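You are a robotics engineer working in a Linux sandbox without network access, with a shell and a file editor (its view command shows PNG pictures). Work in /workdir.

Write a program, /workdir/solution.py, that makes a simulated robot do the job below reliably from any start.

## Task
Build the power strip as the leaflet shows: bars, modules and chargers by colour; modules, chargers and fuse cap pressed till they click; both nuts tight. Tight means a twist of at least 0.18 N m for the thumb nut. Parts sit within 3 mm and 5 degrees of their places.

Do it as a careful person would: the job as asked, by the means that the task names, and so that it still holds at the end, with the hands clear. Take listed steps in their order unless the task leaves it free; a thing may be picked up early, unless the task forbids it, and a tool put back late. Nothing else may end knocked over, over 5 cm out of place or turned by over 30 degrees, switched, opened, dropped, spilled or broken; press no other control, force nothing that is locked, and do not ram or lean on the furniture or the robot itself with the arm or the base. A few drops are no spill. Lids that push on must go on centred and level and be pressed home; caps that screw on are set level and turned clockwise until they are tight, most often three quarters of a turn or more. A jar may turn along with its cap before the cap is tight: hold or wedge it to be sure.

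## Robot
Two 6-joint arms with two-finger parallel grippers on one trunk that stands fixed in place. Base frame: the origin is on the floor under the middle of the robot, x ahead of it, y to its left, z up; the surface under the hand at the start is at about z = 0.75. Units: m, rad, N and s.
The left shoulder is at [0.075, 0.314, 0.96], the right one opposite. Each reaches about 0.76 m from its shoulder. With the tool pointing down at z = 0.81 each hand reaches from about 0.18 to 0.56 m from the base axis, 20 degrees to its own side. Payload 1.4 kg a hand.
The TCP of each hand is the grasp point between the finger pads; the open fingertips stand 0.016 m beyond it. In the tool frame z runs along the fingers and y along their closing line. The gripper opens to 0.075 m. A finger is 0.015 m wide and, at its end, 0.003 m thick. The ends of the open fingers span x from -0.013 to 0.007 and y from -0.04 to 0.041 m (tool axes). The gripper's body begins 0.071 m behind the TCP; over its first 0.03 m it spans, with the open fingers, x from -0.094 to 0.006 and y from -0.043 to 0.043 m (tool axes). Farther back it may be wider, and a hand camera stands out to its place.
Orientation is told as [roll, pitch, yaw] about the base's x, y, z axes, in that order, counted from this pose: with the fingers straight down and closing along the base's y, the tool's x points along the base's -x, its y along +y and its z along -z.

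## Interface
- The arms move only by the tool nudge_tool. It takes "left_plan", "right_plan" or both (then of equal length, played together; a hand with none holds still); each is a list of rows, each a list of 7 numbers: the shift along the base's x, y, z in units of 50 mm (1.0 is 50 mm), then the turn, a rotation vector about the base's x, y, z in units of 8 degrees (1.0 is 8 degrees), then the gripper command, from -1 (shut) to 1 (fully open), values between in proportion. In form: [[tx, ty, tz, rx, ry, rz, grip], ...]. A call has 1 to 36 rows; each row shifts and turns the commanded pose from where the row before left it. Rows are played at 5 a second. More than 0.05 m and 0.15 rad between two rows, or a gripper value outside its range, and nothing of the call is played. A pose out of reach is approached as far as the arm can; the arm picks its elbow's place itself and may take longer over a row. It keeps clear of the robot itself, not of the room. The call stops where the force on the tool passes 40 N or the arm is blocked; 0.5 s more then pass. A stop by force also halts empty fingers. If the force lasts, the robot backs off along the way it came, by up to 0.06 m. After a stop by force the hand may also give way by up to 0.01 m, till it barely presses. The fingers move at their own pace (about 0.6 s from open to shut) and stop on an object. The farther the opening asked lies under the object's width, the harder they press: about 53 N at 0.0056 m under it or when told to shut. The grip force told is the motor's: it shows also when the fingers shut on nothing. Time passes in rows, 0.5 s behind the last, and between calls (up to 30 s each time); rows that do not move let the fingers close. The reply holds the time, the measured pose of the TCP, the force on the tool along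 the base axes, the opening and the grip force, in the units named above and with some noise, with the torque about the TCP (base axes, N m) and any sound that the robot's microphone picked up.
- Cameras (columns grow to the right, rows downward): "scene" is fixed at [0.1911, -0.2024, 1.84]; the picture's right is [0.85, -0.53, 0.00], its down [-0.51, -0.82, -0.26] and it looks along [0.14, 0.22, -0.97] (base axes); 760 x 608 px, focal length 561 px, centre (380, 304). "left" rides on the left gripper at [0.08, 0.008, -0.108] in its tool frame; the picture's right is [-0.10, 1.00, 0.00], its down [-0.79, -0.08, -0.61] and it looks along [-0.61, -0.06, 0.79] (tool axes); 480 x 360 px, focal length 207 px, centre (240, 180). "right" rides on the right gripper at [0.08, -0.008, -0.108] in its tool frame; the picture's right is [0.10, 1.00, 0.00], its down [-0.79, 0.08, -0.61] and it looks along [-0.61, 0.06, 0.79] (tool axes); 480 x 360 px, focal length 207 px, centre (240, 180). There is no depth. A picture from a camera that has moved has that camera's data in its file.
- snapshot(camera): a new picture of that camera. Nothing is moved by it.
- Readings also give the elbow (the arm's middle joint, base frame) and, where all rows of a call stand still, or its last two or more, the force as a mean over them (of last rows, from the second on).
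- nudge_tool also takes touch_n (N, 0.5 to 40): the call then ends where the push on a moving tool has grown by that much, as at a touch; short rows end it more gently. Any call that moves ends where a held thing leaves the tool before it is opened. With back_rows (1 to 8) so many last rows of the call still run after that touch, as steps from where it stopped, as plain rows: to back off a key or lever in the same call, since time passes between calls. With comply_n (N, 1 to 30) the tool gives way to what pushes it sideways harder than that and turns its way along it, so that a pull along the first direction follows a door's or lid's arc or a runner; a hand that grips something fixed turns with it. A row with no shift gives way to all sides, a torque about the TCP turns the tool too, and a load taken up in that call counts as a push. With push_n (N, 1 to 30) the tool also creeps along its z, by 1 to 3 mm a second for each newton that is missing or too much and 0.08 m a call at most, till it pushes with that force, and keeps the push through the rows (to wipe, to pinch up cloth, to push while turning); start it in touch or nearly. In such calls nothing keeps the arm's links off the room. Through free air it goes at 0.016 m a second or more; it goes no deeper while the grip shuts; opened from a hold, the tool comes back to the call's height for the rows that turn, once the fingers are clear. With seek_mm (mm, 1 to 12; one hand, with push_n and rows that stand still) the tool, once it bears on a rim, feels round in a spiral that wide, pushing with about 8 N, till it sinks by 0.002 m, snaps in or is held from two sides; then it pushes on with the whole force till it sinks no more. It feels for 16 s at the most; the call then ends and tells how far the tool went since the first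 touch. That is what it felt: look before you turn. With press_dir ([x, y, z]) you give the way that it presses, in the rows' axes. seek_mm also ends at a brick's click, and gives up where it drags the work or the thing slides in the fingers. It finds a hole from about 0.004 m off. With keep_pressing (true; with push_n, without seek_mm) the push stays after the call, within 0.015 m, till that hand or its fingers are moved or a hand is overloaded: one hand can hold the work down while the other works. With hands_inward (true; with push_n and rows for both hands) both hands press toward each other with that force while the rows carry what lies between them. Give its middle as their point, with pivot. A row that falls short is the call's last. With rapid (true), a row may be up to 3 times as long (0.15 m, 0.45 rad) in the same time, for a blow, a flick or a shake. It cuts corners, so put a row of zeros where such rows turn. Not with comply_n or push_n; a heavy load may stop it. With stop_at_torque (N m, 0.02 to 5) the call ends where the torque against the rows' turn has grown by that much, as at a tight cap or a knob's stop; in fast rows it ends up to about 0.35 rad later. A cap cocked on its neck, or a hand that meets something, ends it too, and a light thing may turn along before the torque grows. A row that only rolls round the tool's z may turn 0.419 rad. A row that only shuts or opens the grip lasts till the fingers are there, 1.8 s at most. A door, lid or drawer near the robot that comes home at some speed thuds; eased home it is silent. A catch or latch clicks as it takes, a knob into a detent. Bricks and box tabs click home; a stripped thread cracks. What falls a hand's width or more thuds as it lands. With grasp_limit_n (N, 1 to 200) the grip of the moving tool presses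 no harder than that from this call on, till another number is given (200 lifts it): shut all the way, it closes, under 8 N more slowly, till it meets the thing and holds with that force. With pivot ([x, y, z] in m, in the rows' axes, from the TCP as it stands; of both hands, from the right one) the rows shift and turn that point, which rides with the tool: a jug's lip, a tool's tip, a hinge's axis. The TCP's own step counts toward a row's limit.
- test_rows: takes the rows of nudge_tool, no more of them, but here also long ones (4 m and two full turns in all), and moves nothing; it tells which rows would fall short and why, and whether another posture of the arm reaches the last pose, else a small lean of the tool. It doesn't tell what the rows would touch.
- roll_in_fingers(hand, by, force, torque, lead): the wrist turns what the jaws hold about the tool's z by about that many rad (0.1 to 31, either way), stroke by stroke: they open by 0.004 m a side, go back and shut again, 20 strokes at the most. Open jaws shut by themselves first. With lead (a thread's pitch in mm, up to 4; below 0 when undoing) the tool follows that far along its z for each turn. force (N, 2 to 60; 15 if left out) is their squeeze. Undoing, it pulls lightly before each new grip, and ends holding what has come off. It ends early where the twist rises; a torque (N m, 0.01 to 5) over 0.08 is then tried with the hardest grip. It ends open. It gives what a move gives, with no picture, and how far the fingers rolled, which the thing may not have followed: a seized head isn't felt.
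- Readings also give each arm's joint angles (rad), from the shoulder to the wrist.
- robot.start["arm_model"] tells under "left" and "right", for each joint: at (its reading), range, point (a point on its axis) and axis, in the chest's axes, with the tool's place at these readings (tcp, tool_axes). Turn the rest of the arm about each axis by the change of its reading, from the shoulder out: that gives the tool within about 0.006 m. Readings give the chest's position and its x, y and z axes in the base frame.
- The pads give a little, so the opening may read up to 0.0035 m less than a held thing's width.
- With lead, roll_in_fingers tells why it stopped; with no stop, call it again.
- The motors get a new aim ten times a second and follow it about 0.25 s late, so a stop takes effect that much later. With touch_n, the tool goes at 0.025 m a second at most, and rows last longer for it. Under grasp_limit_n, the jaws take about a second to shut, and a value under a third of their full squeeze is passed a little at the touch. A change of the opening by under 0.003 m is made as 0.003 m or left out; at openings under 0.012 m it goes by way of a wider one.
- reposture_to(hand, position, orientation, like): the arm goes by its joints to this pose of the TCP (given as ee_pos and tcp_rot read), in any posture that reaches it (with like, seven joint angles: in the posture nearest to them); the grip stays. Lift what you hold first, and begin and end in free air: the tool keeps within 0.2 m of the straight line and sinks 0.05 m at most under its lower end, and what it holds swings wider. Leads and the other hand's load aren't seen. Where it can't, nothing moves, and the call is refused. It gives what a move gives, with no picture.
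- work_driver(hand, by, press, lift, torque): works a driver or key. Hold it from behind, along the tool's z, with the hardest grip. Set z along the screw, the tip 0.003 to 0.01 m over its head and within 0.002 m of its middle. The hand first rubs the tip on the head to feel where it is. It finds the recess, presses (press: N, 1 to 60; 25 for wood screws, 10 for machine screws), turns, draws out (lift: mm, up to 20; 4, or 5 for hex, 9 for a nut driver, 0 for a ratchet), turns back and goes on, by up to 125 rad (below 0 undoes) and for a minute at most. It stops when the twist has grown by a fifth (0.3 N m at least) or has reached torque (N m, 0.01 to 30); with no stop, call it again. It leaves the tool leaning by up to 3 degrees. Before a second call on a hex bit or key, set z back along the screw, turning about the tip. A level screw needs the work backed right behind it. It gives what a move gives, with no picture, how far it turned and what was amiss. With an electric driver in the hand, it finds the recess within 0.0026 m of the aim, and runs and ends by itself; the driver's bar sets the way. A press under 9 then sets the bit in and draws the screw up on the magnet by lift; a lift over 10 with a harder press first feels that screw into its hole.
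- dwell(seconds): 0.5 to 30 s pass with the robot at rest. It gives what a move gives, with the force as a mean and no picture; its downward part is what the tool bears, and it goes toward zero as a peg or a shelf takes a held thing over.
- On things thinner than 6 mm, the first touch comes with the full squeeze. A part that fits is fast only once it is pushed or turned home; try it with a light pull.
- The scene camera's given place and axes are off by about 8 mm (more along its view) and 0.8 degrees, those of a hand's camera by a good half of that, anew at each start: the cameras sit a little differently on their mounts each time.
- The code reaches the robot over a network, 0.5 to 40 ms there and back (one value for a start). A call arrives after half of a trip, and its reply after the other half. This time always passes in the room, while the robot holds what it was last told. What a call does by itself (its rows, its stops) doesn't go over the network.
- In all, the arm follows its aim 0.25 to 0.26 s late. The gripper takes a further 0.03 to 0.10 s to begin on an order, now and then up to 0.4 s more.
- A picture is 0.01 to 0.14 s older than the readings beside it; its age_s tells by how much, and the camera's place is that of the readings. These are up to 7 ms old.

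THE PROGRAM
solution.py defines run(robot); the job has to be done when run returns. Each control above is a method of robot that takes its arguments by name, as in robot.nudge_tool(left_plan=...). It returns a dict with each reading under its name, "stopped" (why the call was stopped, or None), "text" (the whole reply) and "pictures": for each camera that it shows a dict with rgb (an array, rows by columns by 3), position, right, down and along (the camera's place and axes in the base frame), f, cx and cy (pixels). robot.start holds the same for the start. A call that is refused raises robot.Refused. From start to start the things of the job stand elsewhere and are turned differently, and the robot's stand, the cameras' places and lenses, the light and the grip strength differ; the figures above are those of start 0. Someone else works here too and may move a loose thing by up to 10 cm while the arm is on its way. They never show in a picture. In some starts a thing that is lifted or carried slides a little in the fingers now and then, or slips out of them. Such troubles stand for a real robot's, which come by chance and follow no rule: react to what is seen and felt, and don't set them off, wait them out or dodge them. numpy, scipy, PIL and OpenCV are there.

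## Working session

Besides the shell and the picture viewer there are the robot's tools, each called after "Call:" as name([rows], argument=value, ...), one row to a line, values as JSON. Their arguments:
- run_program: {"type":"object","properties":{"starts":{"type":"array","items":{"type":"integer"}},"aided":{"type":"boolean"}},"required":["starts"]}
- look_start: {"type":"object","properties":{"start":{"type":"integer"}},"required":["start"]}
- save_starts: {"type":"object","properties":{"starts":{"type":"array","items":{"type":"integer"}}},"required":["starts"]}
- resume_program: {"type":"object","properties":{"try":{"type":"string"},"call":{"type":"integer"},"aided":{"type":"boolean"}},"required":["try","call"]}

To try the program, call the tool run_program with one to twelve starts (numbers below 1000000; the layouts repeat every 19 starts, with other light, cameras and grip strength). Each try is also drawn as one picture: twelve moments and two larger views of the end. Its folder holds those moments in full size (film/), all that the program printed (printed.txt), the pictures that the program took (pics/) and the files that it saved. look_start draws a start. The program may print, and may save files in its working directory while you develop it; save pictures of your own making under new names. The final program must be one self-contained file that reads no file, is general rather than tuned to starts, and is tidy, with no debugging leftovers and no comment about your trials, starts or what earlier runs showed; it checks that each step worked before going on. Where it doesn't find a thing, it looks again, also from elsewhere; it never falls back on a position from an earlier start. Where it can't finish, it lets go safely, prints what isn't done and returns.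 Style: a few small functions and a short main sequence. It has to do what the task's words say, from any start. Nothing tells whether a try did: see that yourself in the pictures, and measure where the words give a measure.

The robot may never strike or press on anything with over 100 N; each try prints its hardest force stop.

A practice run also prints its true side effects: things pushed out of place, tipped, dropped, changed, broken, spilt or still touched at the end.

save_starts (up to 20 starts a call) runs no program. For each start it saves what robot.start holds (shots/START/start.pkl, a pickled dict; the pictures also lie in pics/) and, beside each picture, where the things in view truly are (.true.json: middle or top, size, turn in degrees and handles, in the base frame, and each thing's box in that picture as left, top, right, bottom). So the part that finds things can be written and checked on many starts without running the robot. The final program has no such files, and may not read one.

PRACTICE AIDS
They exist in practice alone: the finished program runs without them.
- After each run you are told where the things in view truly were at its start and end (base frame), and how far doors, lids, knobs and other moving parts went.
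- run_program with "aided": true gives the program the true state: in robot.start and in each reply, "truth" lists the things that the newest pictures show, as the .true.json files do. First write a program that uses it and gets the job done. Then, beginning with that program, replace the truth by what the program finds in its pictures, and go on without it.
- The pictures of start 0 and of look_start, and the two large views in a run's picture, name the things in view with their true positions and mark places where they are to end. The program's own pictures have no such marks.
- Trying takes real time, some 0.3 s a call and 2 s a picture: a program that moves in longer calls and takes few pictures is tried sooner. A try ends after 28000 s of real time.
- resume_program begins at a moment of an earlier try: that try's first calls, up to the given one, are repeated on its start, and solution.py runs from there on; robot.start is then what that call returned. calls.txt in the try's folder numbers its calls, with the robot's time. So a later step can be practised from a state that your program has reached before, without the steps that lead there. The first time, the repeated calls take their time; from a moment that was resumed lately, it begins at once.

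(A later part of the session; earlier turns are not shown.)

Call:
run_program(starts=[289,290,291,292,293,294,295,296,297,298])

```text
start 289: the program ran to its end; ended at 2205 s after 1571 calls; force stops 0; side effects: none; picture: runs/073_start289/film.png
truly, at the start (base frame, m): strip chassis middle [0.384, 0.123, 0.784], turned -88.0 degrees; brown bus bar middle [0.496, 0.312, 0.761], turned -87.0 degrees; green bus bar middle [0.529, 0.314, 0.761], turned -87.0 degrees; blue bus bar middle [0.463, 0.31, 0.761], turned -87.0 degrees; module deck middle [0.56, -0.044, 0.766], turned -86.0 degrees; face plate middle [0.276, 0.113, 0.764], turned -84.0 degrees; end block middle [0.258, -0.125, 0.76], turned 9.0 degrees; end block middle [0.323, -0.195, 0.76], turned -4.0 degrees; fuse module middle [0.318, 0.441, 0.766], turned -169.0 degrees; lamp module middle [0.325, 0.373, 0.765], turned -92.0 degrees; white socket module middle [0.219, 0.55, 0.764], turned 151.0 degrees; red socket module middle [0.399, 0.367, 0.764], turned -81.0 degrees; blue socket module middle [0.246, 0.394, 0.764], turned -170.0 degrees; usb module middle [0.471, 0.631, 0.764], turned -97.0 degrees; thumb nut middle [0.436, -0.174, 0.758], turned -150.0 degrees; thumb nut middle [0.278, -0.32, 0.758], turned 65.0 degrees
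truly, at the end (base frame, m): strip chassis middle [0.385, 0.123, 0.784], turned -88.0 degrees; module deck middle [0.385, 0.122, 0.782], turned -88.0 degrees; face plate middle [0.385, 0.122, 0.805], turned -88.0 degrees; end block middle [0.377, 0.294, 0.793], turned -88.0 degrees; end block middle [0.392, -0.05, 0.793], turned 91.0 degrees; fuse module middle [0.38, 0.247, 0.799], turned 92.0 degrees; lamp module middle [0.382, 0.197, 0.799], turned 93.0 degrees; white socket module middle [0.384, 0.147, 0.797], turned 93.0 degrees; red socket module middle [0.386, 0.097, 0.797], turned 93.0 degrees; blue socket module middle [0.388, 0.047, 0.797], turned -87.0 degrees; usb module middle [0.39, -0.003, 0.797], turned 92.0 degrees; thumb nut middle [0.378, 0.295, 0.815], turned -7.0 degrees; thumb nut middle [0.392, -0.049, 0.815], turned 55.0 degrees; fuse cap middle [0.38, 0.247, 0.823], turned 26.0 degrees; white test charger middle [0.384, 0.147, 0.825], turned -88.0 degrees; red test charger middle [0.386, 0.098, 0.825], turned 92.0 degrees
Trouble: thumb nut: the hand cannot get there
Trouble: red charger: it does not go in
Trouble: red charger: it is not where it was
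Trouble: red charger: it was not found
The power strip is built.

start 290: the program ran to its end; ended at 1806 s after 1260 calls; force stops 0; side effects: none; picture: runs/073_start290/film.png
truly, at the start (base frame, m): strip chassis middle [0.538, -0.079, 0.784], turned -87.0 degrees; brown bus bar middle [0.646, 0.112, 0.761], turned -87.0 degrees; green bus bar middle [0.679, 0.114, 0.761], turned -87.0 degrees; blue bus bar middle [0.613, 0.11, 0.761], turned -87.0 degrees; module deck middle [0.673, -0.248, 0.766], turned -88.0 degrees; face plate middle [0.423, -0.085, 0.764], turned -87.0 degrees; end block middle [0.402, -0.357, 0.76], turned -92.0 degrees; end block middle [0.398, -0.433, 0.76], turned 42.0 degrees; cartridge fuse middle [0.548, 0.257, 0.769], turned -87.0 degrees; fuse module middle [0.496, 0.29, 0.766], turned -111.0 degrees; lamp module middle [0.473, 0.183, 0.765], turned -71.0 degrees; white socket module middle [0.397, 0.284, 0.764], turned 43.0 degrees; red socket module middle [0.547, 0.161, 0.764], turned 5.0 degrees; blue socket module middle [0.397, 0.194, 0.764], turned -111.0 degrees; usb module middle [0.4, 0.362, 0.764], turned -99.0 degrees; thumb nut middle [0.663, -0.521, 0.758], turned 106.0 degrees
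truly, at the end (base frame, m): strip chassis middle [0.537, -0.079, 0.784], turned -87.0 degrees; brown bus bar middle [0.518, -0.08, 0.767], turned -87.0 degrees; module deck middle [0.537, -0.079, 0.782], turned -87.0 degrees; face plate middle [0.537, -0.078, 0.805], turned 93.0 degrees; end block middle [0.527, 0.093, 0.793], turned -87.0 degrees; end block middle [0.545, -0.25, 0.793], turned -87.0 degrees; fuse module middle [0.531, 0.046, 0.799], turned -87.0 degrees; lamp module middle [0.533, -0.004, 0.799], turned -87.0 degrees; white socket module middle [0.536, -0.054, 0.797], turned 93.0 degrees; red socket module middle [0.538, -0.104, 0.797], turned 93.0 degrees; blue socket module middle [0.541, -0.154, 0.797], turned -87.0 degrees; usb module middle [0.544, -0.203, 0.797], turned -87.0 degrees; thumb nut middle [0.528, 0.093, 0.815], turned 131.0 degrees; thumb nut middle [0.546, -0.251, 0.815], turned 101.0 degrees; fuse cap middle [0.531, 0.046, 0.823], turned 153.0 degrees; white test charger middle [0.536, -0.054, 0.825], turned -87.0 degrees
The power strip is built.

start 291: the program ran to its end; ended at 1690 s after 1190 calls; force stops 0; side effects: none; picture: runs/073_start291/film.png
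truly, at the start (base frame, m): strip chassis middle [0.438, 0.021, 0.784], turned -87.0 degrees; brown bus bar middle [0.546, 0.212, 0.761], turned -87.0 degrees; green bus bar middle [0.606, 0.211, 0.759], turned -89.0 degrees; blue bus bar middle [0.513, 0.21, 0.761], turned -87.0 degrees; module deck middle [0.557, -0.144, 0.766], turned -83.0 degrees; face plate middle [0.323, 0.015, 0.764], turned -87.0 degrees; end block middle [0.451, -0.485, 0.76], turned -149.0 degrees; end block middle [0.305, -0.223, 0.76], turned -1.0 degrees; cartridge fuse middle [0.448, 0.357, 0.769], turned -87.0 degrees; fuse module middle [0.356, 0.341, 0.766], turned -71.0 degrees; lamp module middle [0.388, 0.265, 0.765], turned -84.0 degrees; white socket module middle [0.336, 0.429, 0.764], turned -20.0 degrees; red socket module middle [0.452, 0.285, 0.764], turned -81.0 degrees; blue socket module middle [0.289, 0.273, 0.764], turned -93.0 degrees; usb module middle [0.308, 0.506, 0.764], turned 92.0 degrees; thumb nut middle [0.529, -0.38, 0.758], turned 32.0 degrees
truly, at the end (base frame, m): strip chassis middle [0.438, 0.021, 0.784], turned -87.0 degrees; module deck middle [0.439, 0.021, 0.782], turned -87.0 degrees; face plate middle [0.438, 0.02, 0.805], turned -87.0 degrees; end block middle [0.447, -0.15, 0.793], turned -88.0 degrees; end block middle [0.429, 0.193, 0.793], turned 94.0 degrees; fuse module middle [0.432, 0.146, 0.799], turned -87.0 degrees; lamp module middle [0.435, 0.096, 0.799], turned -87.0 degrees; white socket module middle [0.437, 0.046, 0.797], turned -87.0 degrees; red socket module middle [0.44, -0.004, 0.797], turned -87.0 degrees; blue socket module middle [0.443, -0.054, 0.797], turned -87.0 degrees; usb module middle [0.445, -0.104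, 0.797], turned -87.0 degrees; thumb nut middle [0.447, -0.151, 0.815], turned 23.0 degrees; thumb nut middle [0.429, 0.193, 0.815], turned 122.0 degrees; fuse cap middle [0.432, 0.146, 0.823], turned -9.0 degrees; white test charger middle [0.437, 0.046, 0.825], turned -86.0 degrees; red test charger middle [0.44, -0.004, 0.825], turned -86.0 degrees
The power strip is built.

start 292: the program ran to its end; ended at 1760 s after 1186 calls; force stops 0; side effects: none; picture: runs/073_start292/film.png
truly, at the start (base frame, m): strip chassis middle [0.329, 0.059, 0.784], turned 95.0 degrees; brown bus bar middle [0.446, 0.262, 0.761], turned -87.0 degrees; green bus bar middle [0.508, 0.271, 0.751], turned -84.0 degrees; blue bus bar middle [0.413, 0.26, 0.761], turned -87.0 degrees; module deck middle [0.468, -0.128, 0.766], turned -89.0 degrees; face plate middle [0.205, 0.063, 0.764], turned -84.0 degrees; end block middle [0.411, -0.397, 0.76], turned 22.0 degrees; end block middle [0.33, -0.438, 0.76], turned -177.0 degrees; cartridge fuse middle [0.348, 0.407, 0.769], turned -87.0 degrees; fuse module middle [0.279, 0.428, 0.766], turned -87.0 degrees; lamp module middle [0.287, 0.339, 0.765], turned -89.0 degrees; red socket module middle [0.35, 0.302, 0.764], turned 4.0 degrees; blue socket module middle [0.189, 0.339, 0.764], turned -72.0 degrees; usb module middle [0.416, 0.461, 0.764], turned -100.0 degrees; thumb nut middle [0.381, -0.219, 0.758], turned -110.0 degrees; thumb nut middle [0.203, -0.232, 0.758], turned -19.0 degrees
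truly, at the end (base frame, m): strip chassis middle [0.329, 0.059, 0.784], turned 95.0 degrees; blue bus bar middle [0.311, 0.056, 0.767], turned -85.0 degrees; module deck middle [0.329, 0.06, 0.782], turned 95.0 degrees; face plate middle [0.329, 0.059, 0.805], turned -85.0 degrees; end block middle [0.314, 0.23, 0.793], turned 95.0 degrees; end block middle [0.344, -0.112, 0.793], turned -85.0 degrees; fuse module middle [0.339, -0.065, 0.799], turned 95.0 degrees; lamp module middle [0.335, -0.015, 0.799], turned 95.0 degrees; white socket module middle [0.331, 0.035, 0.797], turned -86.0 degrees; red socket module middle [0.327, 0.085, 0.797], turned -85.0 degrees; blue socket module middle [0.323, 0.134, 0.797], turned -85.0 degrees; usb module middle [0.319, 0.184, 0.797], turned -85.0 degrees; thumb nut middle [0.315, 0.23, 0.815], turned -117.0 degrees; thumb nut middle [0.344, -0.113, 0.815], turned -136.0 degrees; fuse cap middle [0.339, -0.065, 0.823], turned -100.0 degrees; white test charger middle [0.331, 0.034, 0.825], turned -85.0 degrees
The power strip is built.

start 293: the program ran to its end; ended at 1749 s after 1213 calls; force stops 0; side effects: none; picture: runs/073_start293/film.png
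truly, at the start (base frame, m): strip chassis middle [0.427, -0.088, 0.784], turned -88.0 degrees; brown bus bar middle [0.546, 0.112, 0.761], turned -87.0 degrees; green bus bar middle [0.579, 0.114, 0.761], turned -87.0 degrees; blue bus bar middle [0.513, 0.11, 0.761], turned -87.0 degrees; module deck middle [0.567, -0.282, 0.766], turned -87.0 degrees; face plate middle [0.33, -0.116, 0.764], turned -87.0 degrees; end block middle [0.341, -0.373, 0.76], turned -89.0 degrees; end block middle [0.342, -0.489, 0.76], turned 102.0 degrees; fuse module middle [0.464, 0.335, 0.766], turned -10.0 degrees; lamp module middle [0.371, 0.169, 0.765], turned -89.0 degrees; white socket module middle [0.312, 0.247, 0.764], turned -11.0 degrees; red socket module middle [0.436, 0.19, 0.764], turned -90.0 degrees; blue socket module middle [0.308, 0.12, 0.764], turned -93.0 degrees; usb module middle [0.263, 0.359, 0.764], turned -96.0 degrees; thumb nut middle [0.659, -0.349, 0.758], turned -83.0 degrees; thumb nut middle [0.499, -0.553, 0.758], turned -93.0 degrees
truly, at the end (base frame, m): strip chassis middle [0.427, -0.088, 0.784], turned -88.0 degrees; brown bus bar middle [0.408, -0.09, 0.767], turned -88.0 degrees; module deck middle [0.427, -0.088, 0.782], turned -88.0 degrees; face plate middle [0.427, -0.087, 0.805], turned -89.0 degrees; end block middle [0.423, 0.084, 0.793], turned 92.0 degrees; end block middle [0.432, -0.259, 0.793], turned -89.0 degrees; fuse module middle [0.424, 0.037, 0.799], turned -88.0 degrees; lamp module middle [0.425, -0.013, 0.799], turned -88.0 degrees; white socket module middle [0.426, -0.063, 0.797], turned -89.0 degrees; red socket module middle [0.428, -0.113, 0.797], turned -88.0 degrees; blue socket module middle [0.429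, -0.163, 0.797], turned -89.0 degrees; usb module middle [0.43, -0.213, 0.797], turned 92.0 degrees; thumb nut middle [0.422, 0.084, 0.815], turned -34.0 degrees; thumb nut middle [0.432, -0.26, 0.815], turned -81.0 degrees; fuse cap middle [0.424, 0.037, 0.823], turned 11.0 degrees; white test charger middle [0.426, -0.063, 0.825], turned -88.0 degrees
Trouble: red module: the arm was stopped
The power strip is built.

start 294: the program ran to its end; ended at 1649 s after 1205 calls; force stops 0; side effects: none; picture: runs/073_start294/film.png
truly, at the start (base frame, m): strip chassis middle [0.476, 0.035, 0.784], turned -87.0 degrees; brown bus bar middle [0.596, 0.212, 0.761], turned -87.0 degrees; green bus bar middle [0.636, 0.21, 0.761], turned -87.0 degrees; blue bus bar middle [0.563, 0.21, 0.761], turned -87.0 degrees; module deck middle [0.624, -0.187, 0.766], turned -91.0 degrees; face plate middle [0.373, 0.015, 0.764], turned -87.0 degrees; end block middle [0.377, -0.221, 0.76], turned -59.0 degrees; end block middle [0.372, -0.405, 0.76], turned -64.0 degrees; fuse module middle [0.387, 0.356, 0.766], turned -93.0 degrees; lamp module middle [0.425, 0.292, 0.765], turned -88.0 degrees; white socket module middle [0.442, 0.433, 0.764], turned 121.0 degrees; red socket module middle [0.505, 0.311, 0.765], turned 74.0 degrees; blue socket module middle [0.355, 0.273, 0.764], turned -95.0 degrees; usb module middle [0.573, 0.496, 0.764], turned 81.0 degrees; thumb nut middle [0.542, -0.282, 0.758], turned 87.0 degrees; thumb nut middle [0.515, -0.464, 0.758], turned 130.0 degrees
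truly, at the end (base frame, m): strip chassis middle [0.475, 0.035, 0.784], turned -87.0 degrees; module deck middle [0.474, 0.035, 0.782], turned -87.0 degrees; face plate middle [0.475, 0.035, 0.805], turned -87.0 degrees; end block middle [0.466, 0.207, 0.793], turned -87.0 degrees; end block middle [0.483, -0.136, 0.793], turned 92.0 degrees; fuse module middle [0.468, 0.16, 0.799], turned -87.0 degrees; lamp module middle [0.471, 0.11, 0.799], turned -87.0 degrees; white socket module middle [0.473, 0.06, 0.797], turned 93.0 degrees; red socket module middle [0.476, 0.01, 0.797], turned -87.0 degrees; blue socket module middle [0.478, -0.04, 0.797], turned 93.0 degrees; usb module middle [0.481, -0.09, 0.797], turned -87.0 degrees; thumb nut middle [0.467, 0.207, 0.815], turned 119.0 degrees; thumb nut middle [0.483, -0.136, 0.815], turned 141.0 degrees; fuse cap middle [0.468, 0.16, 0.823], turned 32.0 degrees; white test charger middle [0.473, 0.06, 0.825], turned -87.0 degrees; red test charger middle [0.476, 0.01, 0.825], turned -87.0 degrees
The power strip is built.

start 295: the program ran to its end; ended at 1770 s after 1287 calls; force stops 0; side effects: none; picture: runs/073_start295/film.png
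truly, at the start (base frame, m): strip chassis middle [0.488, 0.121, 0.784], turned -87.0 degrees; brown bus bar middle [0.596, 0.312, 0.761], turned -87.0 degrees; green bus bar middle [0.678, 0.267, 0.759], turned -99.0 degrees; blue bus bar middle [0.563, 0.31, 0.761], turned -87.0 degrees; module deck middle [0.622, -0.085, 0.766], turned -90.0 degrees; face plate middle [0.372, 0.109, 0.764], turned -86.0 degrees; end block middle [0.389, -0.133, 0.76], turned -92.0 degrees; end block middle [0.39, -0.351, 0.76], turned -104.0 degrees; fuse module middle [0.435, 0.49, 0.766], turned -44.0 degrees; lamp module middle [0.412, 0.399, 0.765], turned -67.0 degrees; white socket module middle [0.337, 0.458, 0.764], turned -25.0 degrees; red socket module middle [0.51, 0.398, 0.764], turned 1.0 degrees; blue socket module middle [0.341, 0.384, 0.764], turned -90.0 degrees; usb module middle [0.331, 0.593, 0.764], turned -124.0 degrees; thumb nut middle [0.463, -0.107, 0.758], turned -19.0 degrees; thumb nut middle [0.337, -0.23, 0.758], turned -62.0 degrees
truly, at the end (base frame, m): strip chassis middle [0.487, 0.121, 0.784], turned -87.0 degrees; module deck middle [0.488, 0.121, 0.782], turned -87.0 degrees; face plate middle [0.488, 0.121, 0.805], turned -87.0 degrees; end block middle [0.479, 0.294, 0.793], turned -87.0 degrees; end block middle [0.496, -0.05, 0.793], turned -87.0 degrees; fuse module middle [0.482, 0.246, 0.799], turned -87.0 degrees; lamp module middle [0.484, 0.196, 0.799], turned -87.0 degrees; white socket module middle [0.487, 0.146, 0.797], turned -87.0 degrees; red socket module middle [0.489, 0.096, 0.797], turned -87.0 degrees; blue socket module middle [0.492, 0.046, 0.797], turned 93.0 degrees; usb module middle [0.494, -0.004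, 0.797], turned 93.0 degrees; thumb nut middle [0.479, 0.293, 0.815], turned 131.0 degrees; thumb nut middle [0.496, -0.051, 0.815], turned -68.0 degrees; fuse cap middle [0.482, 0.246, 0.823], turned -139.0 degrees; white test charger middle [0.487, 0.145, 0.825], turned -87.0 degrees; red test charger middle [0.489, 0.097, 0.825], turned 93.0 degrees
The power strip is built.

start 296: the program ran to its end; ended at 1791 s after 1372 calls; force stops 0; side effects: none; picture: runs/073_start296/film.png
truly, at the start (base frame, m): strip chassis middle [0.488, -0.029, 0.784], turned -87.0 degrees; brown bus bar middle [0.68, 0.112, 0.759], turned -88.0 degrees; green bus bar middle [0.629, 0.165, 0.761], turned -80.0 degrees; blue bus bar middle [0.563, 0.16, 0.761], turned -87.0 degrees; module deck middle [0.616, -0.274, 0.766], turned -84.0 degrees; face plate middle [0.347, -0.028, 0.764], turned -84.0 degrees; end block middle [0.368, -0.294, 0.76], turned -134.0 degrees; end block middle [0.424, -0.548, 0.76], turned -125.0 degrees; cartridge fuse middle [0.498, 0.307, 0.769], turned -87.0 degrees; fuse module middle [0.436, 0.329, 0.766], turned -80.0 degrees; lamp module middle [0.403, 0.233, 0.765], turned -87.0 degrees; white socket module middle [0.337, 0.323, 0.764], turned -88.0 degrees; red socket module middle [0.487, 0.21, 0.764], turned -87.0 degrees; blue socket module middle [0.34, 0.212, 0.764], turned -82.0 degrees; usb module middle [0.503, 0.438, 0.764], turned -11.0 degrees; thumb nut middle [0.526, -0.317, 0.758], turned -160.0 degrees
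truly, at the end (base frame, m): strip chassis middle [0.488, -0.029, 0.784], turned -87.0 degrees; brown bus bar middle [0.469, -0.031, 0.767], turned -87.0 degrees; module deck middle [0.487, -0.029, 0.782], turned -87.0 degrees; face plate middle [0.487, -0.029, 0.805], turned -87.0 degrees; end block middle [0.478, 0.142, 0.793], turned -86.0 degrees; end block middle [0.496, -0.2, 0.793], turned -87.0 degrees; fuse module middle [0.481, 0.096, 0.799], turned -87.0 degrees; lamp module middle [0.483, 0.046, 0.799], turned -87.0 degrees; white socket module middle [0.486, -0.004, 0.797], turned -87.0 degrees; red socket module middle [0.489, -0.054, 0.797], turned -87.0 degrees; blue socket module middle [0.491, -0.104, 0.797], turned -87.0 degrees; usb module middle [0.494, -0.154, 0.797], turned -87.0 degrees; thumb nut middle [0.497, -0.2, 0.815], turned -169.0 degrees; thumb nut middle [0.478, 0.143, 0.815], turned -121.0 degrees; fuse cap middle [0.481, 0.096, 0.823], turned -178.0 degrees; white test charger middle [0.486, -0.005, 0.825], turned -88.0 degrees
The power strip is built.

start 297: the program ran to its end; ended at 1687 s after 1208 calls; force stops 0; side effects: none; picture: runs/073_start297/film.png
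truly, at the start (base frame, m): strip chassis middle [0.382, -0.025, 0.784], turned -86.0 degrees; brown bus bar middle [0.496, 0.162, 0.761], turned -87.0 degrees; green bus bar middle [0.55, 0.168, 0.759], turned -88.0 degrees; blue bus bar middle [0.463, 0.16, 0.761], turned -87.0 degrees; module deck middle [0.531, -0.27, 0.766], turned -79.0 degrees; face plate middle [0.256, -0.039, 0.764], turned -82.0 degrees; end block middle [0.295, -0.273, 0.76], turned 69.0 degrees; end block middle [0.411, -0.512, 0.76], turned 125.0 degrees; cartridge fuse middle [0.398, 0.307, 0.769], turned -87.0 degrees; fuse module middle [0.345, 0.313, 0.766], turned -94.0 degrees; lamp module middle [0.323, 0.231, 0.765], turned -92.0 degrees; white socket module middle [0.23, 0.32, 0.764], turned -83.0 degrees; red socket module middle [0.403, 0.227, 0.764], turned -88.0 degrees; blue socket module middle [0.25, 0.221, 0.764], turned 6.0 degrees; usb module middle [0.285, 0.41, 0.764], turned 9.0 degrees; thumb nut middle [0.299, -0.335, 0.758], turned -26.0 degrees
truly, at the end (base frame, m): strip chassis middle [0.382, -0.025, 0.784], turned -87.0 degrees; module deck middle [0.382, -0.025, 0.782], turned -86.0 degrees; face plate middle [0.383, -0.026, 0.805], turned -86.0 degrees; end block middle [0.371, 0.146, 0.793], turned 94.0 degrees; end block middle [0.392, -0.196, 0.793], turned -86.0 degrees; fuse module middle [0.375, 0.1, 0.799], turned -86.0 degrees; lamp module middle [0.378, 0.05, 0.799], turned -86.0 degrees; white socket module middle [0.381, 0.0, 0.797], turned -86.0 degrees; red socket module middle [0.384, -0.05, 0.797], turned -87.0 degrees; blue socket module middle [0.387, -0.1, 0.797], turned -87.0 degrees; usb module middle [0.39, -0.15, 0.797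], turned -87.0 degrees; thumb nut middle [0.372, 0.147, 0.815], turned -20.0 degrees; thumb nut middle [0.393, -0.197, 0.815], turned 8.0 degrees; fuse cap middle [0.375, 0.1, 0.823], turned -33.0 degrees; white test charger middle [0.381, -0.001, 0.825], turned -86.0 degrees; red test charger middle [0.383, -0.05, 0.826], turned -86.0 degrees
The power strip is built.

start 298: the program ran to its end; ended at 1709 s after 1201 calls; force stops 0; side effects: none; picture: runs/073_start298/film.png
truly, at the start (base frame, m): strip chassis middle [0.388, -0.029, 0.784], turned -87.0 degrees; brown bus bar middle [0.496, 0.162, 0.761], turned -87.0 degrees; green bus bar middle [0.585, 0.119, 0.759], turned -95.0 degrees; blue bus bar middle [0.463, 0.16, 0.761], turned -87.0 degrees; module deck middle [0.512, -0.228, 0.766], turned -89.0 degrees; face plate middle [0.28, -0.027, 0.764], turned -88.0 degrees; end block middle [0.274, -0.348, 0.76], turned 143.0 degrees; end block middle [0.329, -0.432, 0.76], turned -175.0 degrees; cartridge fuse middle [0.398, 0.307, 0.769], turned -87.0 degrees; fuse module middle [0.317, 0.34, 0.766], turned -91.0 degrees; lamp module middle [0.324, 0.236, 0.765], turned -77.0 degrees; white socket module middle [0.223, 0.295, 0.764], turned -21.0 degrees; red socket module middle [0.402, 0.222, 0.764], turned -94.0 degrees; blue socket module middle [0.25, 0.225, 0.764], turned -78.0 degrees; usb module middle [0.253, 0.395, 0.764], turned -174.0 degrees; thumb nut middle [0.427, -0.391, 0.758], turned -132.0 degrees
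truly, at the end (base frame, m): strip chassis middle [0.388, -0.029, 0.784], turned -87.0 degrees; module deck middle [0.387, -0.029, 0.782], turned -87.0 degrees; face plate middle [0.387, -0.028, 0.805], turned -87.0 degrees; end block middle [0.378, 0.142, 0.793], turned -86.0 degrees; end block middle [0.395, -0.2, 0.793], turned -87.0 degrees; fuse module middle [0.381, 0.096, 0.799], turned -87.0 degrees; lamp module middle [0.383, 0.046, 0.799], turned -87.0 degrees; white socket module middle [0.386, -0.004, 0.797], turned -87.0 degrees; red socket module middle [0.388, -0.054, 0.797], turned -87.0 degrees; blue socket module middle [0.391, -0.104, 0.797], turned -87.0 degrees; usb module middle [0.393, -0.153, 0.797], turned 93.0 degrees; thumb nut middle [0.379, 0.143, 0.815], turned -78.0 degrees; thumb nut middle [0.396, -0.2, 0.815], turned -76.0 degrees; fuse cap middle [0.381, 0.096, 0.823], turned 166.0 degrees; white test charger middle [0.386, -0.004, 0.826], turned -87.0 degrees; red test charger middle [0.388, -0.053, 0.825], turned -86.0 degrees
The power strip is built.
```

```bash
cd /workdir && export OMP_NUM_THREADS=1 && cat t90.py t91.py && python3 t90.py 073 && cp v/a.png v/end073.png && python3 t91.py 073 && cp v/a.png v/bars073.png
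```

```text
# last close-ups of each run of a final build
import sys,glob,cv2,numpy as np,re,os
ims=[]
for d in sorted(glob.glob('runs/%s*'%sys.argv[1])):
    fs=sorted(glob.glob(d+'/pics/*_left.png'),key=lambda f:int(os.path.basename(f).split('_')[0]))
    im=cv2.imread(fs[-1])[0:240].copy(); cv2.putText(im,d.split('start')[1]+' '+os.path.basename(fs[-1]),(4,234),0,.6,(0,255,255),2); ims.append(im)
while len(ims)%3: ims.append(ims[0]*0)
cv2.imwrite('v/a.png',np.vstack([np.hstack(ims[i:i+3]) for i in range(0,len(ims),3)]))
# the pictures of the three bars before the deck is fetched
import sys,glob,cv2,numpy as np,re,os
ims=[]
for d in sorted(glob.glob('runs/%s*'%sys.argv[1])):
    fs=sorted(glob.glob(d+'/pics/*.png'),key=lambda f:int(os.path.basename(f).split('_')[0]))
    fs=[f for f in fs if int(os.path.basename(f).split('_')[0])>180]
    for i,f in enumerate(fs):
        im=cv2.imread(f).astype(float); im=im/np.percentile(im.reshape(-1,3),85,axis=0)*200; im=im[0:170,150:330]
        b,g,r=im[...,0],im[...,1],im[...,2]
        red=((r>2*g)&(r>50)).mean(); tan=((r>1.2*g)&(r<1.7*g)&(g>1.2*b)&(r>50)).mean()
        if tan>0.07 and len({x.split('_')[-1] for x in fs[i:i+3]})==1: break
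    for f in sorted(fs[i-2:i],key=lambda f:f.split('_')[-1]):
        im=cv2.imread(f)[0:240].copy(); im=(255*(im/255.)**0.6).astype(np.uint8); cv2.putText(im,d.split('start')[1]+' '+os.path.basename(f),(4,234),0,.6,(0,255,255),2); ims.append(im)
while len(ims)%4: ims.append(ims[0]*0)
cv2.imwrite('v/a.png',np.vstack([np.hstack(ims[i:i+4]) for i in range(0,len(ims),4)]))
```

View /workdir/v/end073.png

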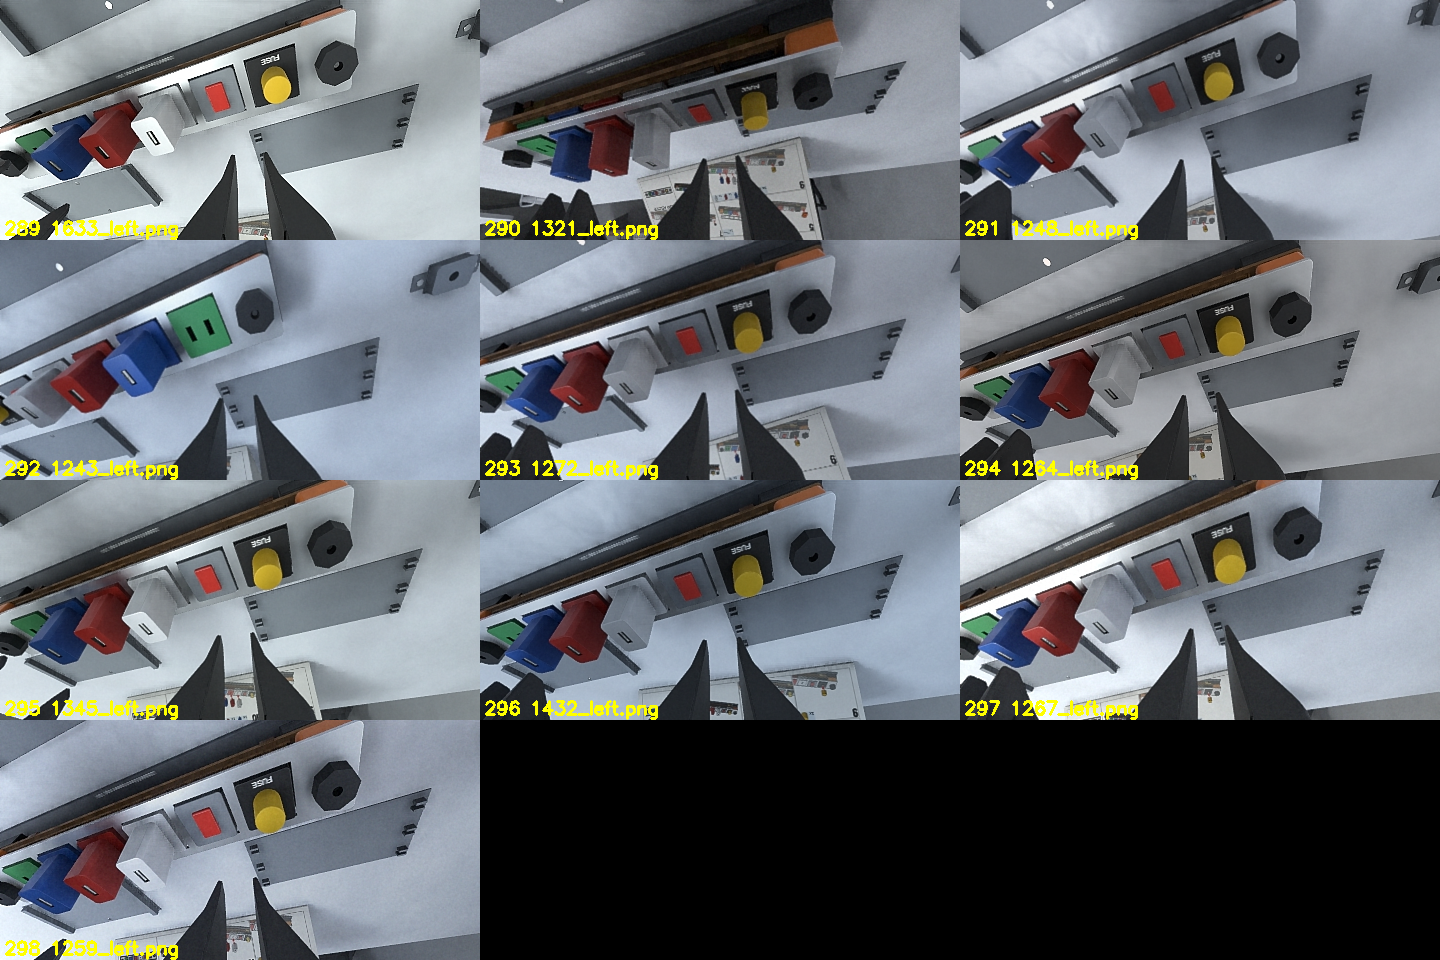

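View /workdir/v/bars073.png

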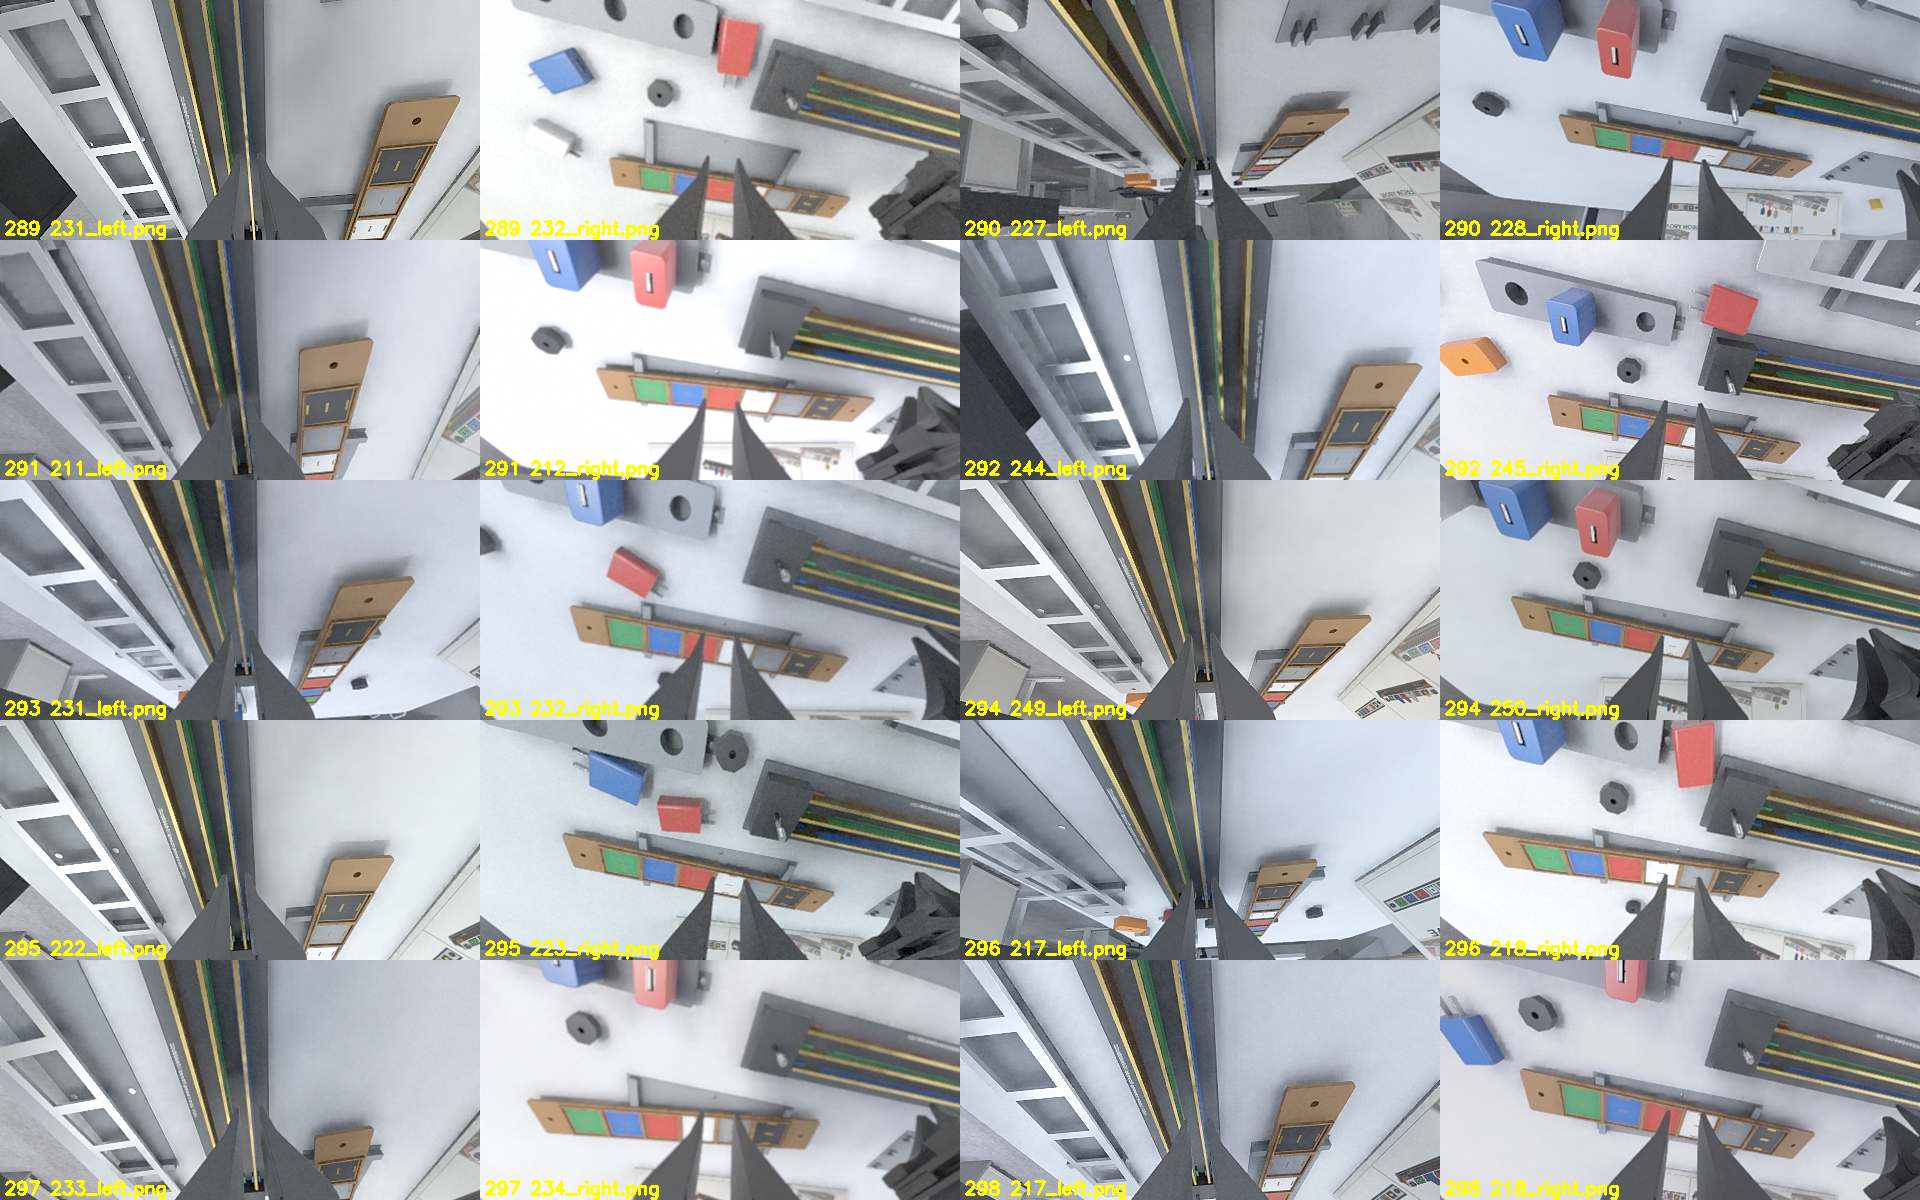

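```bash
cd /workdir; ls runs/073_start289; head -5 runs/073_start289/calls.txt; grep -c . runs/073_start289/calls.txt; for d in runs/073_*; do echo $d snap $(grep -ci snap\\b $d/calls.txt) thud $(grep -ci thud $d/calls.txt); done; sed -n 1180,1190p runs/073_start289/calls.txt | cut -c1-250
```

```text
calls.txt
film
film.png
pics
printed.txt
solution.py
1 1.5 s nudge_tool
2 7.1 s nudge_tool
3 8.6 s nudge_tool
4 8.6 s snapshot
5 11.3 s nudge_tool
1571
runs/073_start289 snap 0 thud 0
runs/073_start290 snap 0 thud 0
runs/073_start291 snap 0 thud 0
runs/073_start292 snap 0 thud 0
runs/073_start293 snap 0 thud 0
runs/073_start294 snap 0 thud 0
runs/073_start295 snap 0 thud 0
runs/073_start296 snap 0 thud 0
runs/073_start297 snap 0 thud 0
runs/073_start298 snap 0 thud 0
1180 1705.5 s nudge_tool
1181 1708.4 s nudge_tool
1182 1709.6 s nudge_tool
1183 1710.7 s nudge_tool
1184 1710.7 s snapshot
1185 1711.0 s snapshot
1186 1712.5 s nudge_tool
1187 1712.5 s snapshot
1188 1712.8 s snapshot
1189 1714.2 s nudge_tool
1190 1714.2 s snapshot
```

```bash
cd /workdir && cat > t110.py <<'E'
import sys,glob,cv2,numpy as np,os
d,a,b,n=sys.argv[1],int(sys.argv[2]),int(sys.argv[3]),int(sys.argv[4])
fs=sorted(glob.glob('runs/'+d+'/pics/*.png'),key=lambda f:int(os.path.basename(f).split('_')[0]))
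fs=[f for f in fs if a<=int(os.path.basename(f).split('_')[0])<=b]
fs=[fs[i] for i in np.unique(np.linspace(0,len(fs)-1,n).round().astype(int))]
ims=[]
for f in fs:
    im=cv2.resize(cv2.imread(f),(320,240)); cv2.putText(im,os.path.basename(f)[:-4],(4,234),0,.6,(0,255,255),2); ims.append(im)
while len(ims)%6: ims.append(ims[0]*0)
cv2.imwrite('v/a.png',np.vstack([np.hstack(ims[i:i+6]) for i in range(0,len(ims),6)]))
E
python3 t110.py 073_start289 1270 1580 30
```

```text
(no output)
```

View /workdir/v/a.png

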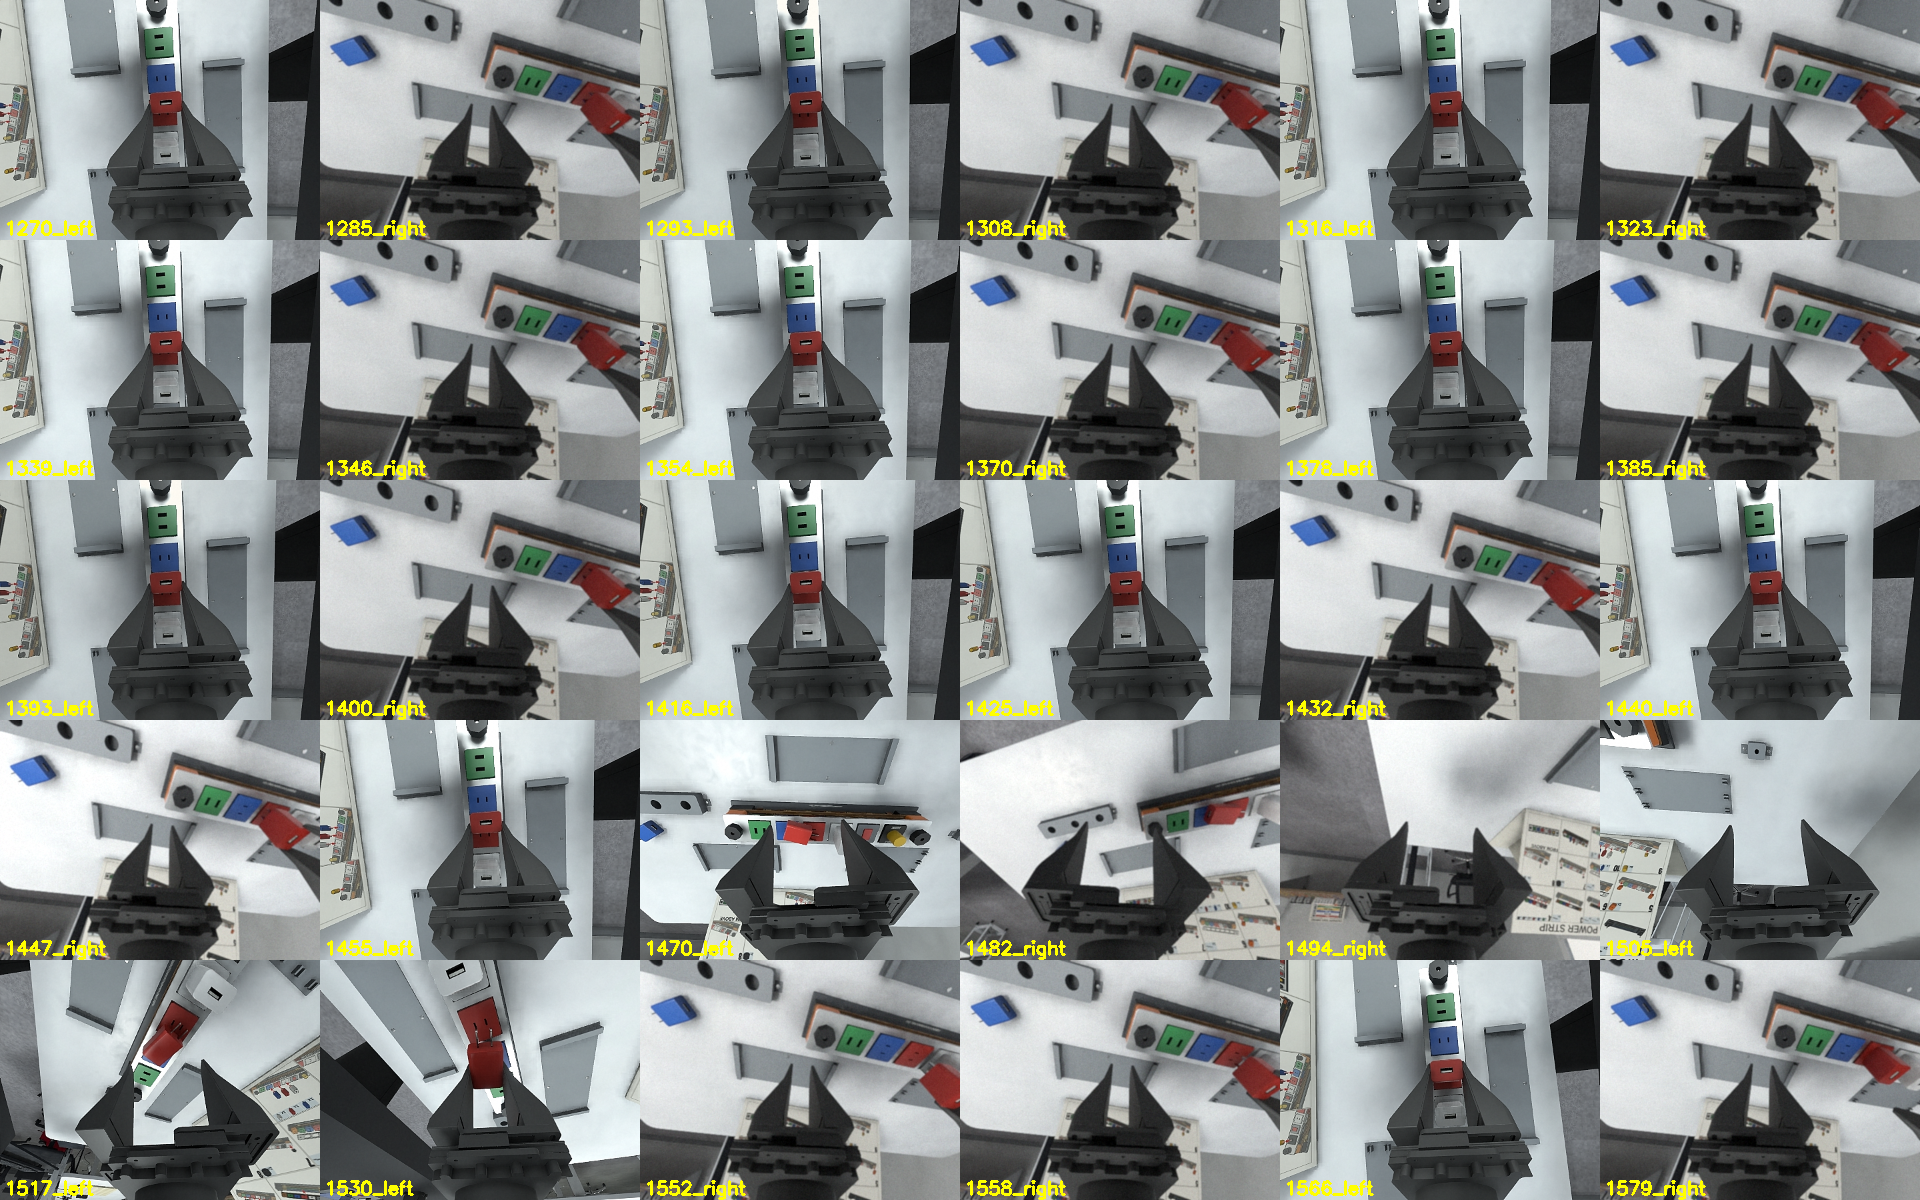

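```bash
cd /workdir && cat > t111.py <<'E'
import sys,glob,cv2,numpy as np,os
d=sys.argv[1]
fs=sorted(glob.glob('runs/'+d+'/pics/*.png'),key=lambda f:int(os.path.basename(f).split('_')[0]))
sel=[]
for r in sys.argv[2:]:
    a,b=map(int,r.split('-')); sel+=[f for f in fs if a<=int(os.path.basename(f).split('_')[0])<=b]
ims=[]
for f in sel:
    im=cv2.imread(f); im=im[90:230,150:330] if 'left' in f else im[80:220,300:480]
    im=cv2.resize((255*(im/255.)**0.7).astype(np.uint8),(315,245),interpolation=cv2.INTER_CUBIC); cv2.putText(im,os.path.basename(f)[:-4],(4,234),0,.6,(0,255,255),2); ims.append(im)
while len(ims)%6: ims.append(ims[0]*0)
cv2.imwrite('v/a.png',np.vstack([np.hstack(ims[i:i+6]) for i in range(0,len(ims),6)]))
E
python3 t111.py 073_start289 1205-1262 1439-1462
```

```text
(no output)
```

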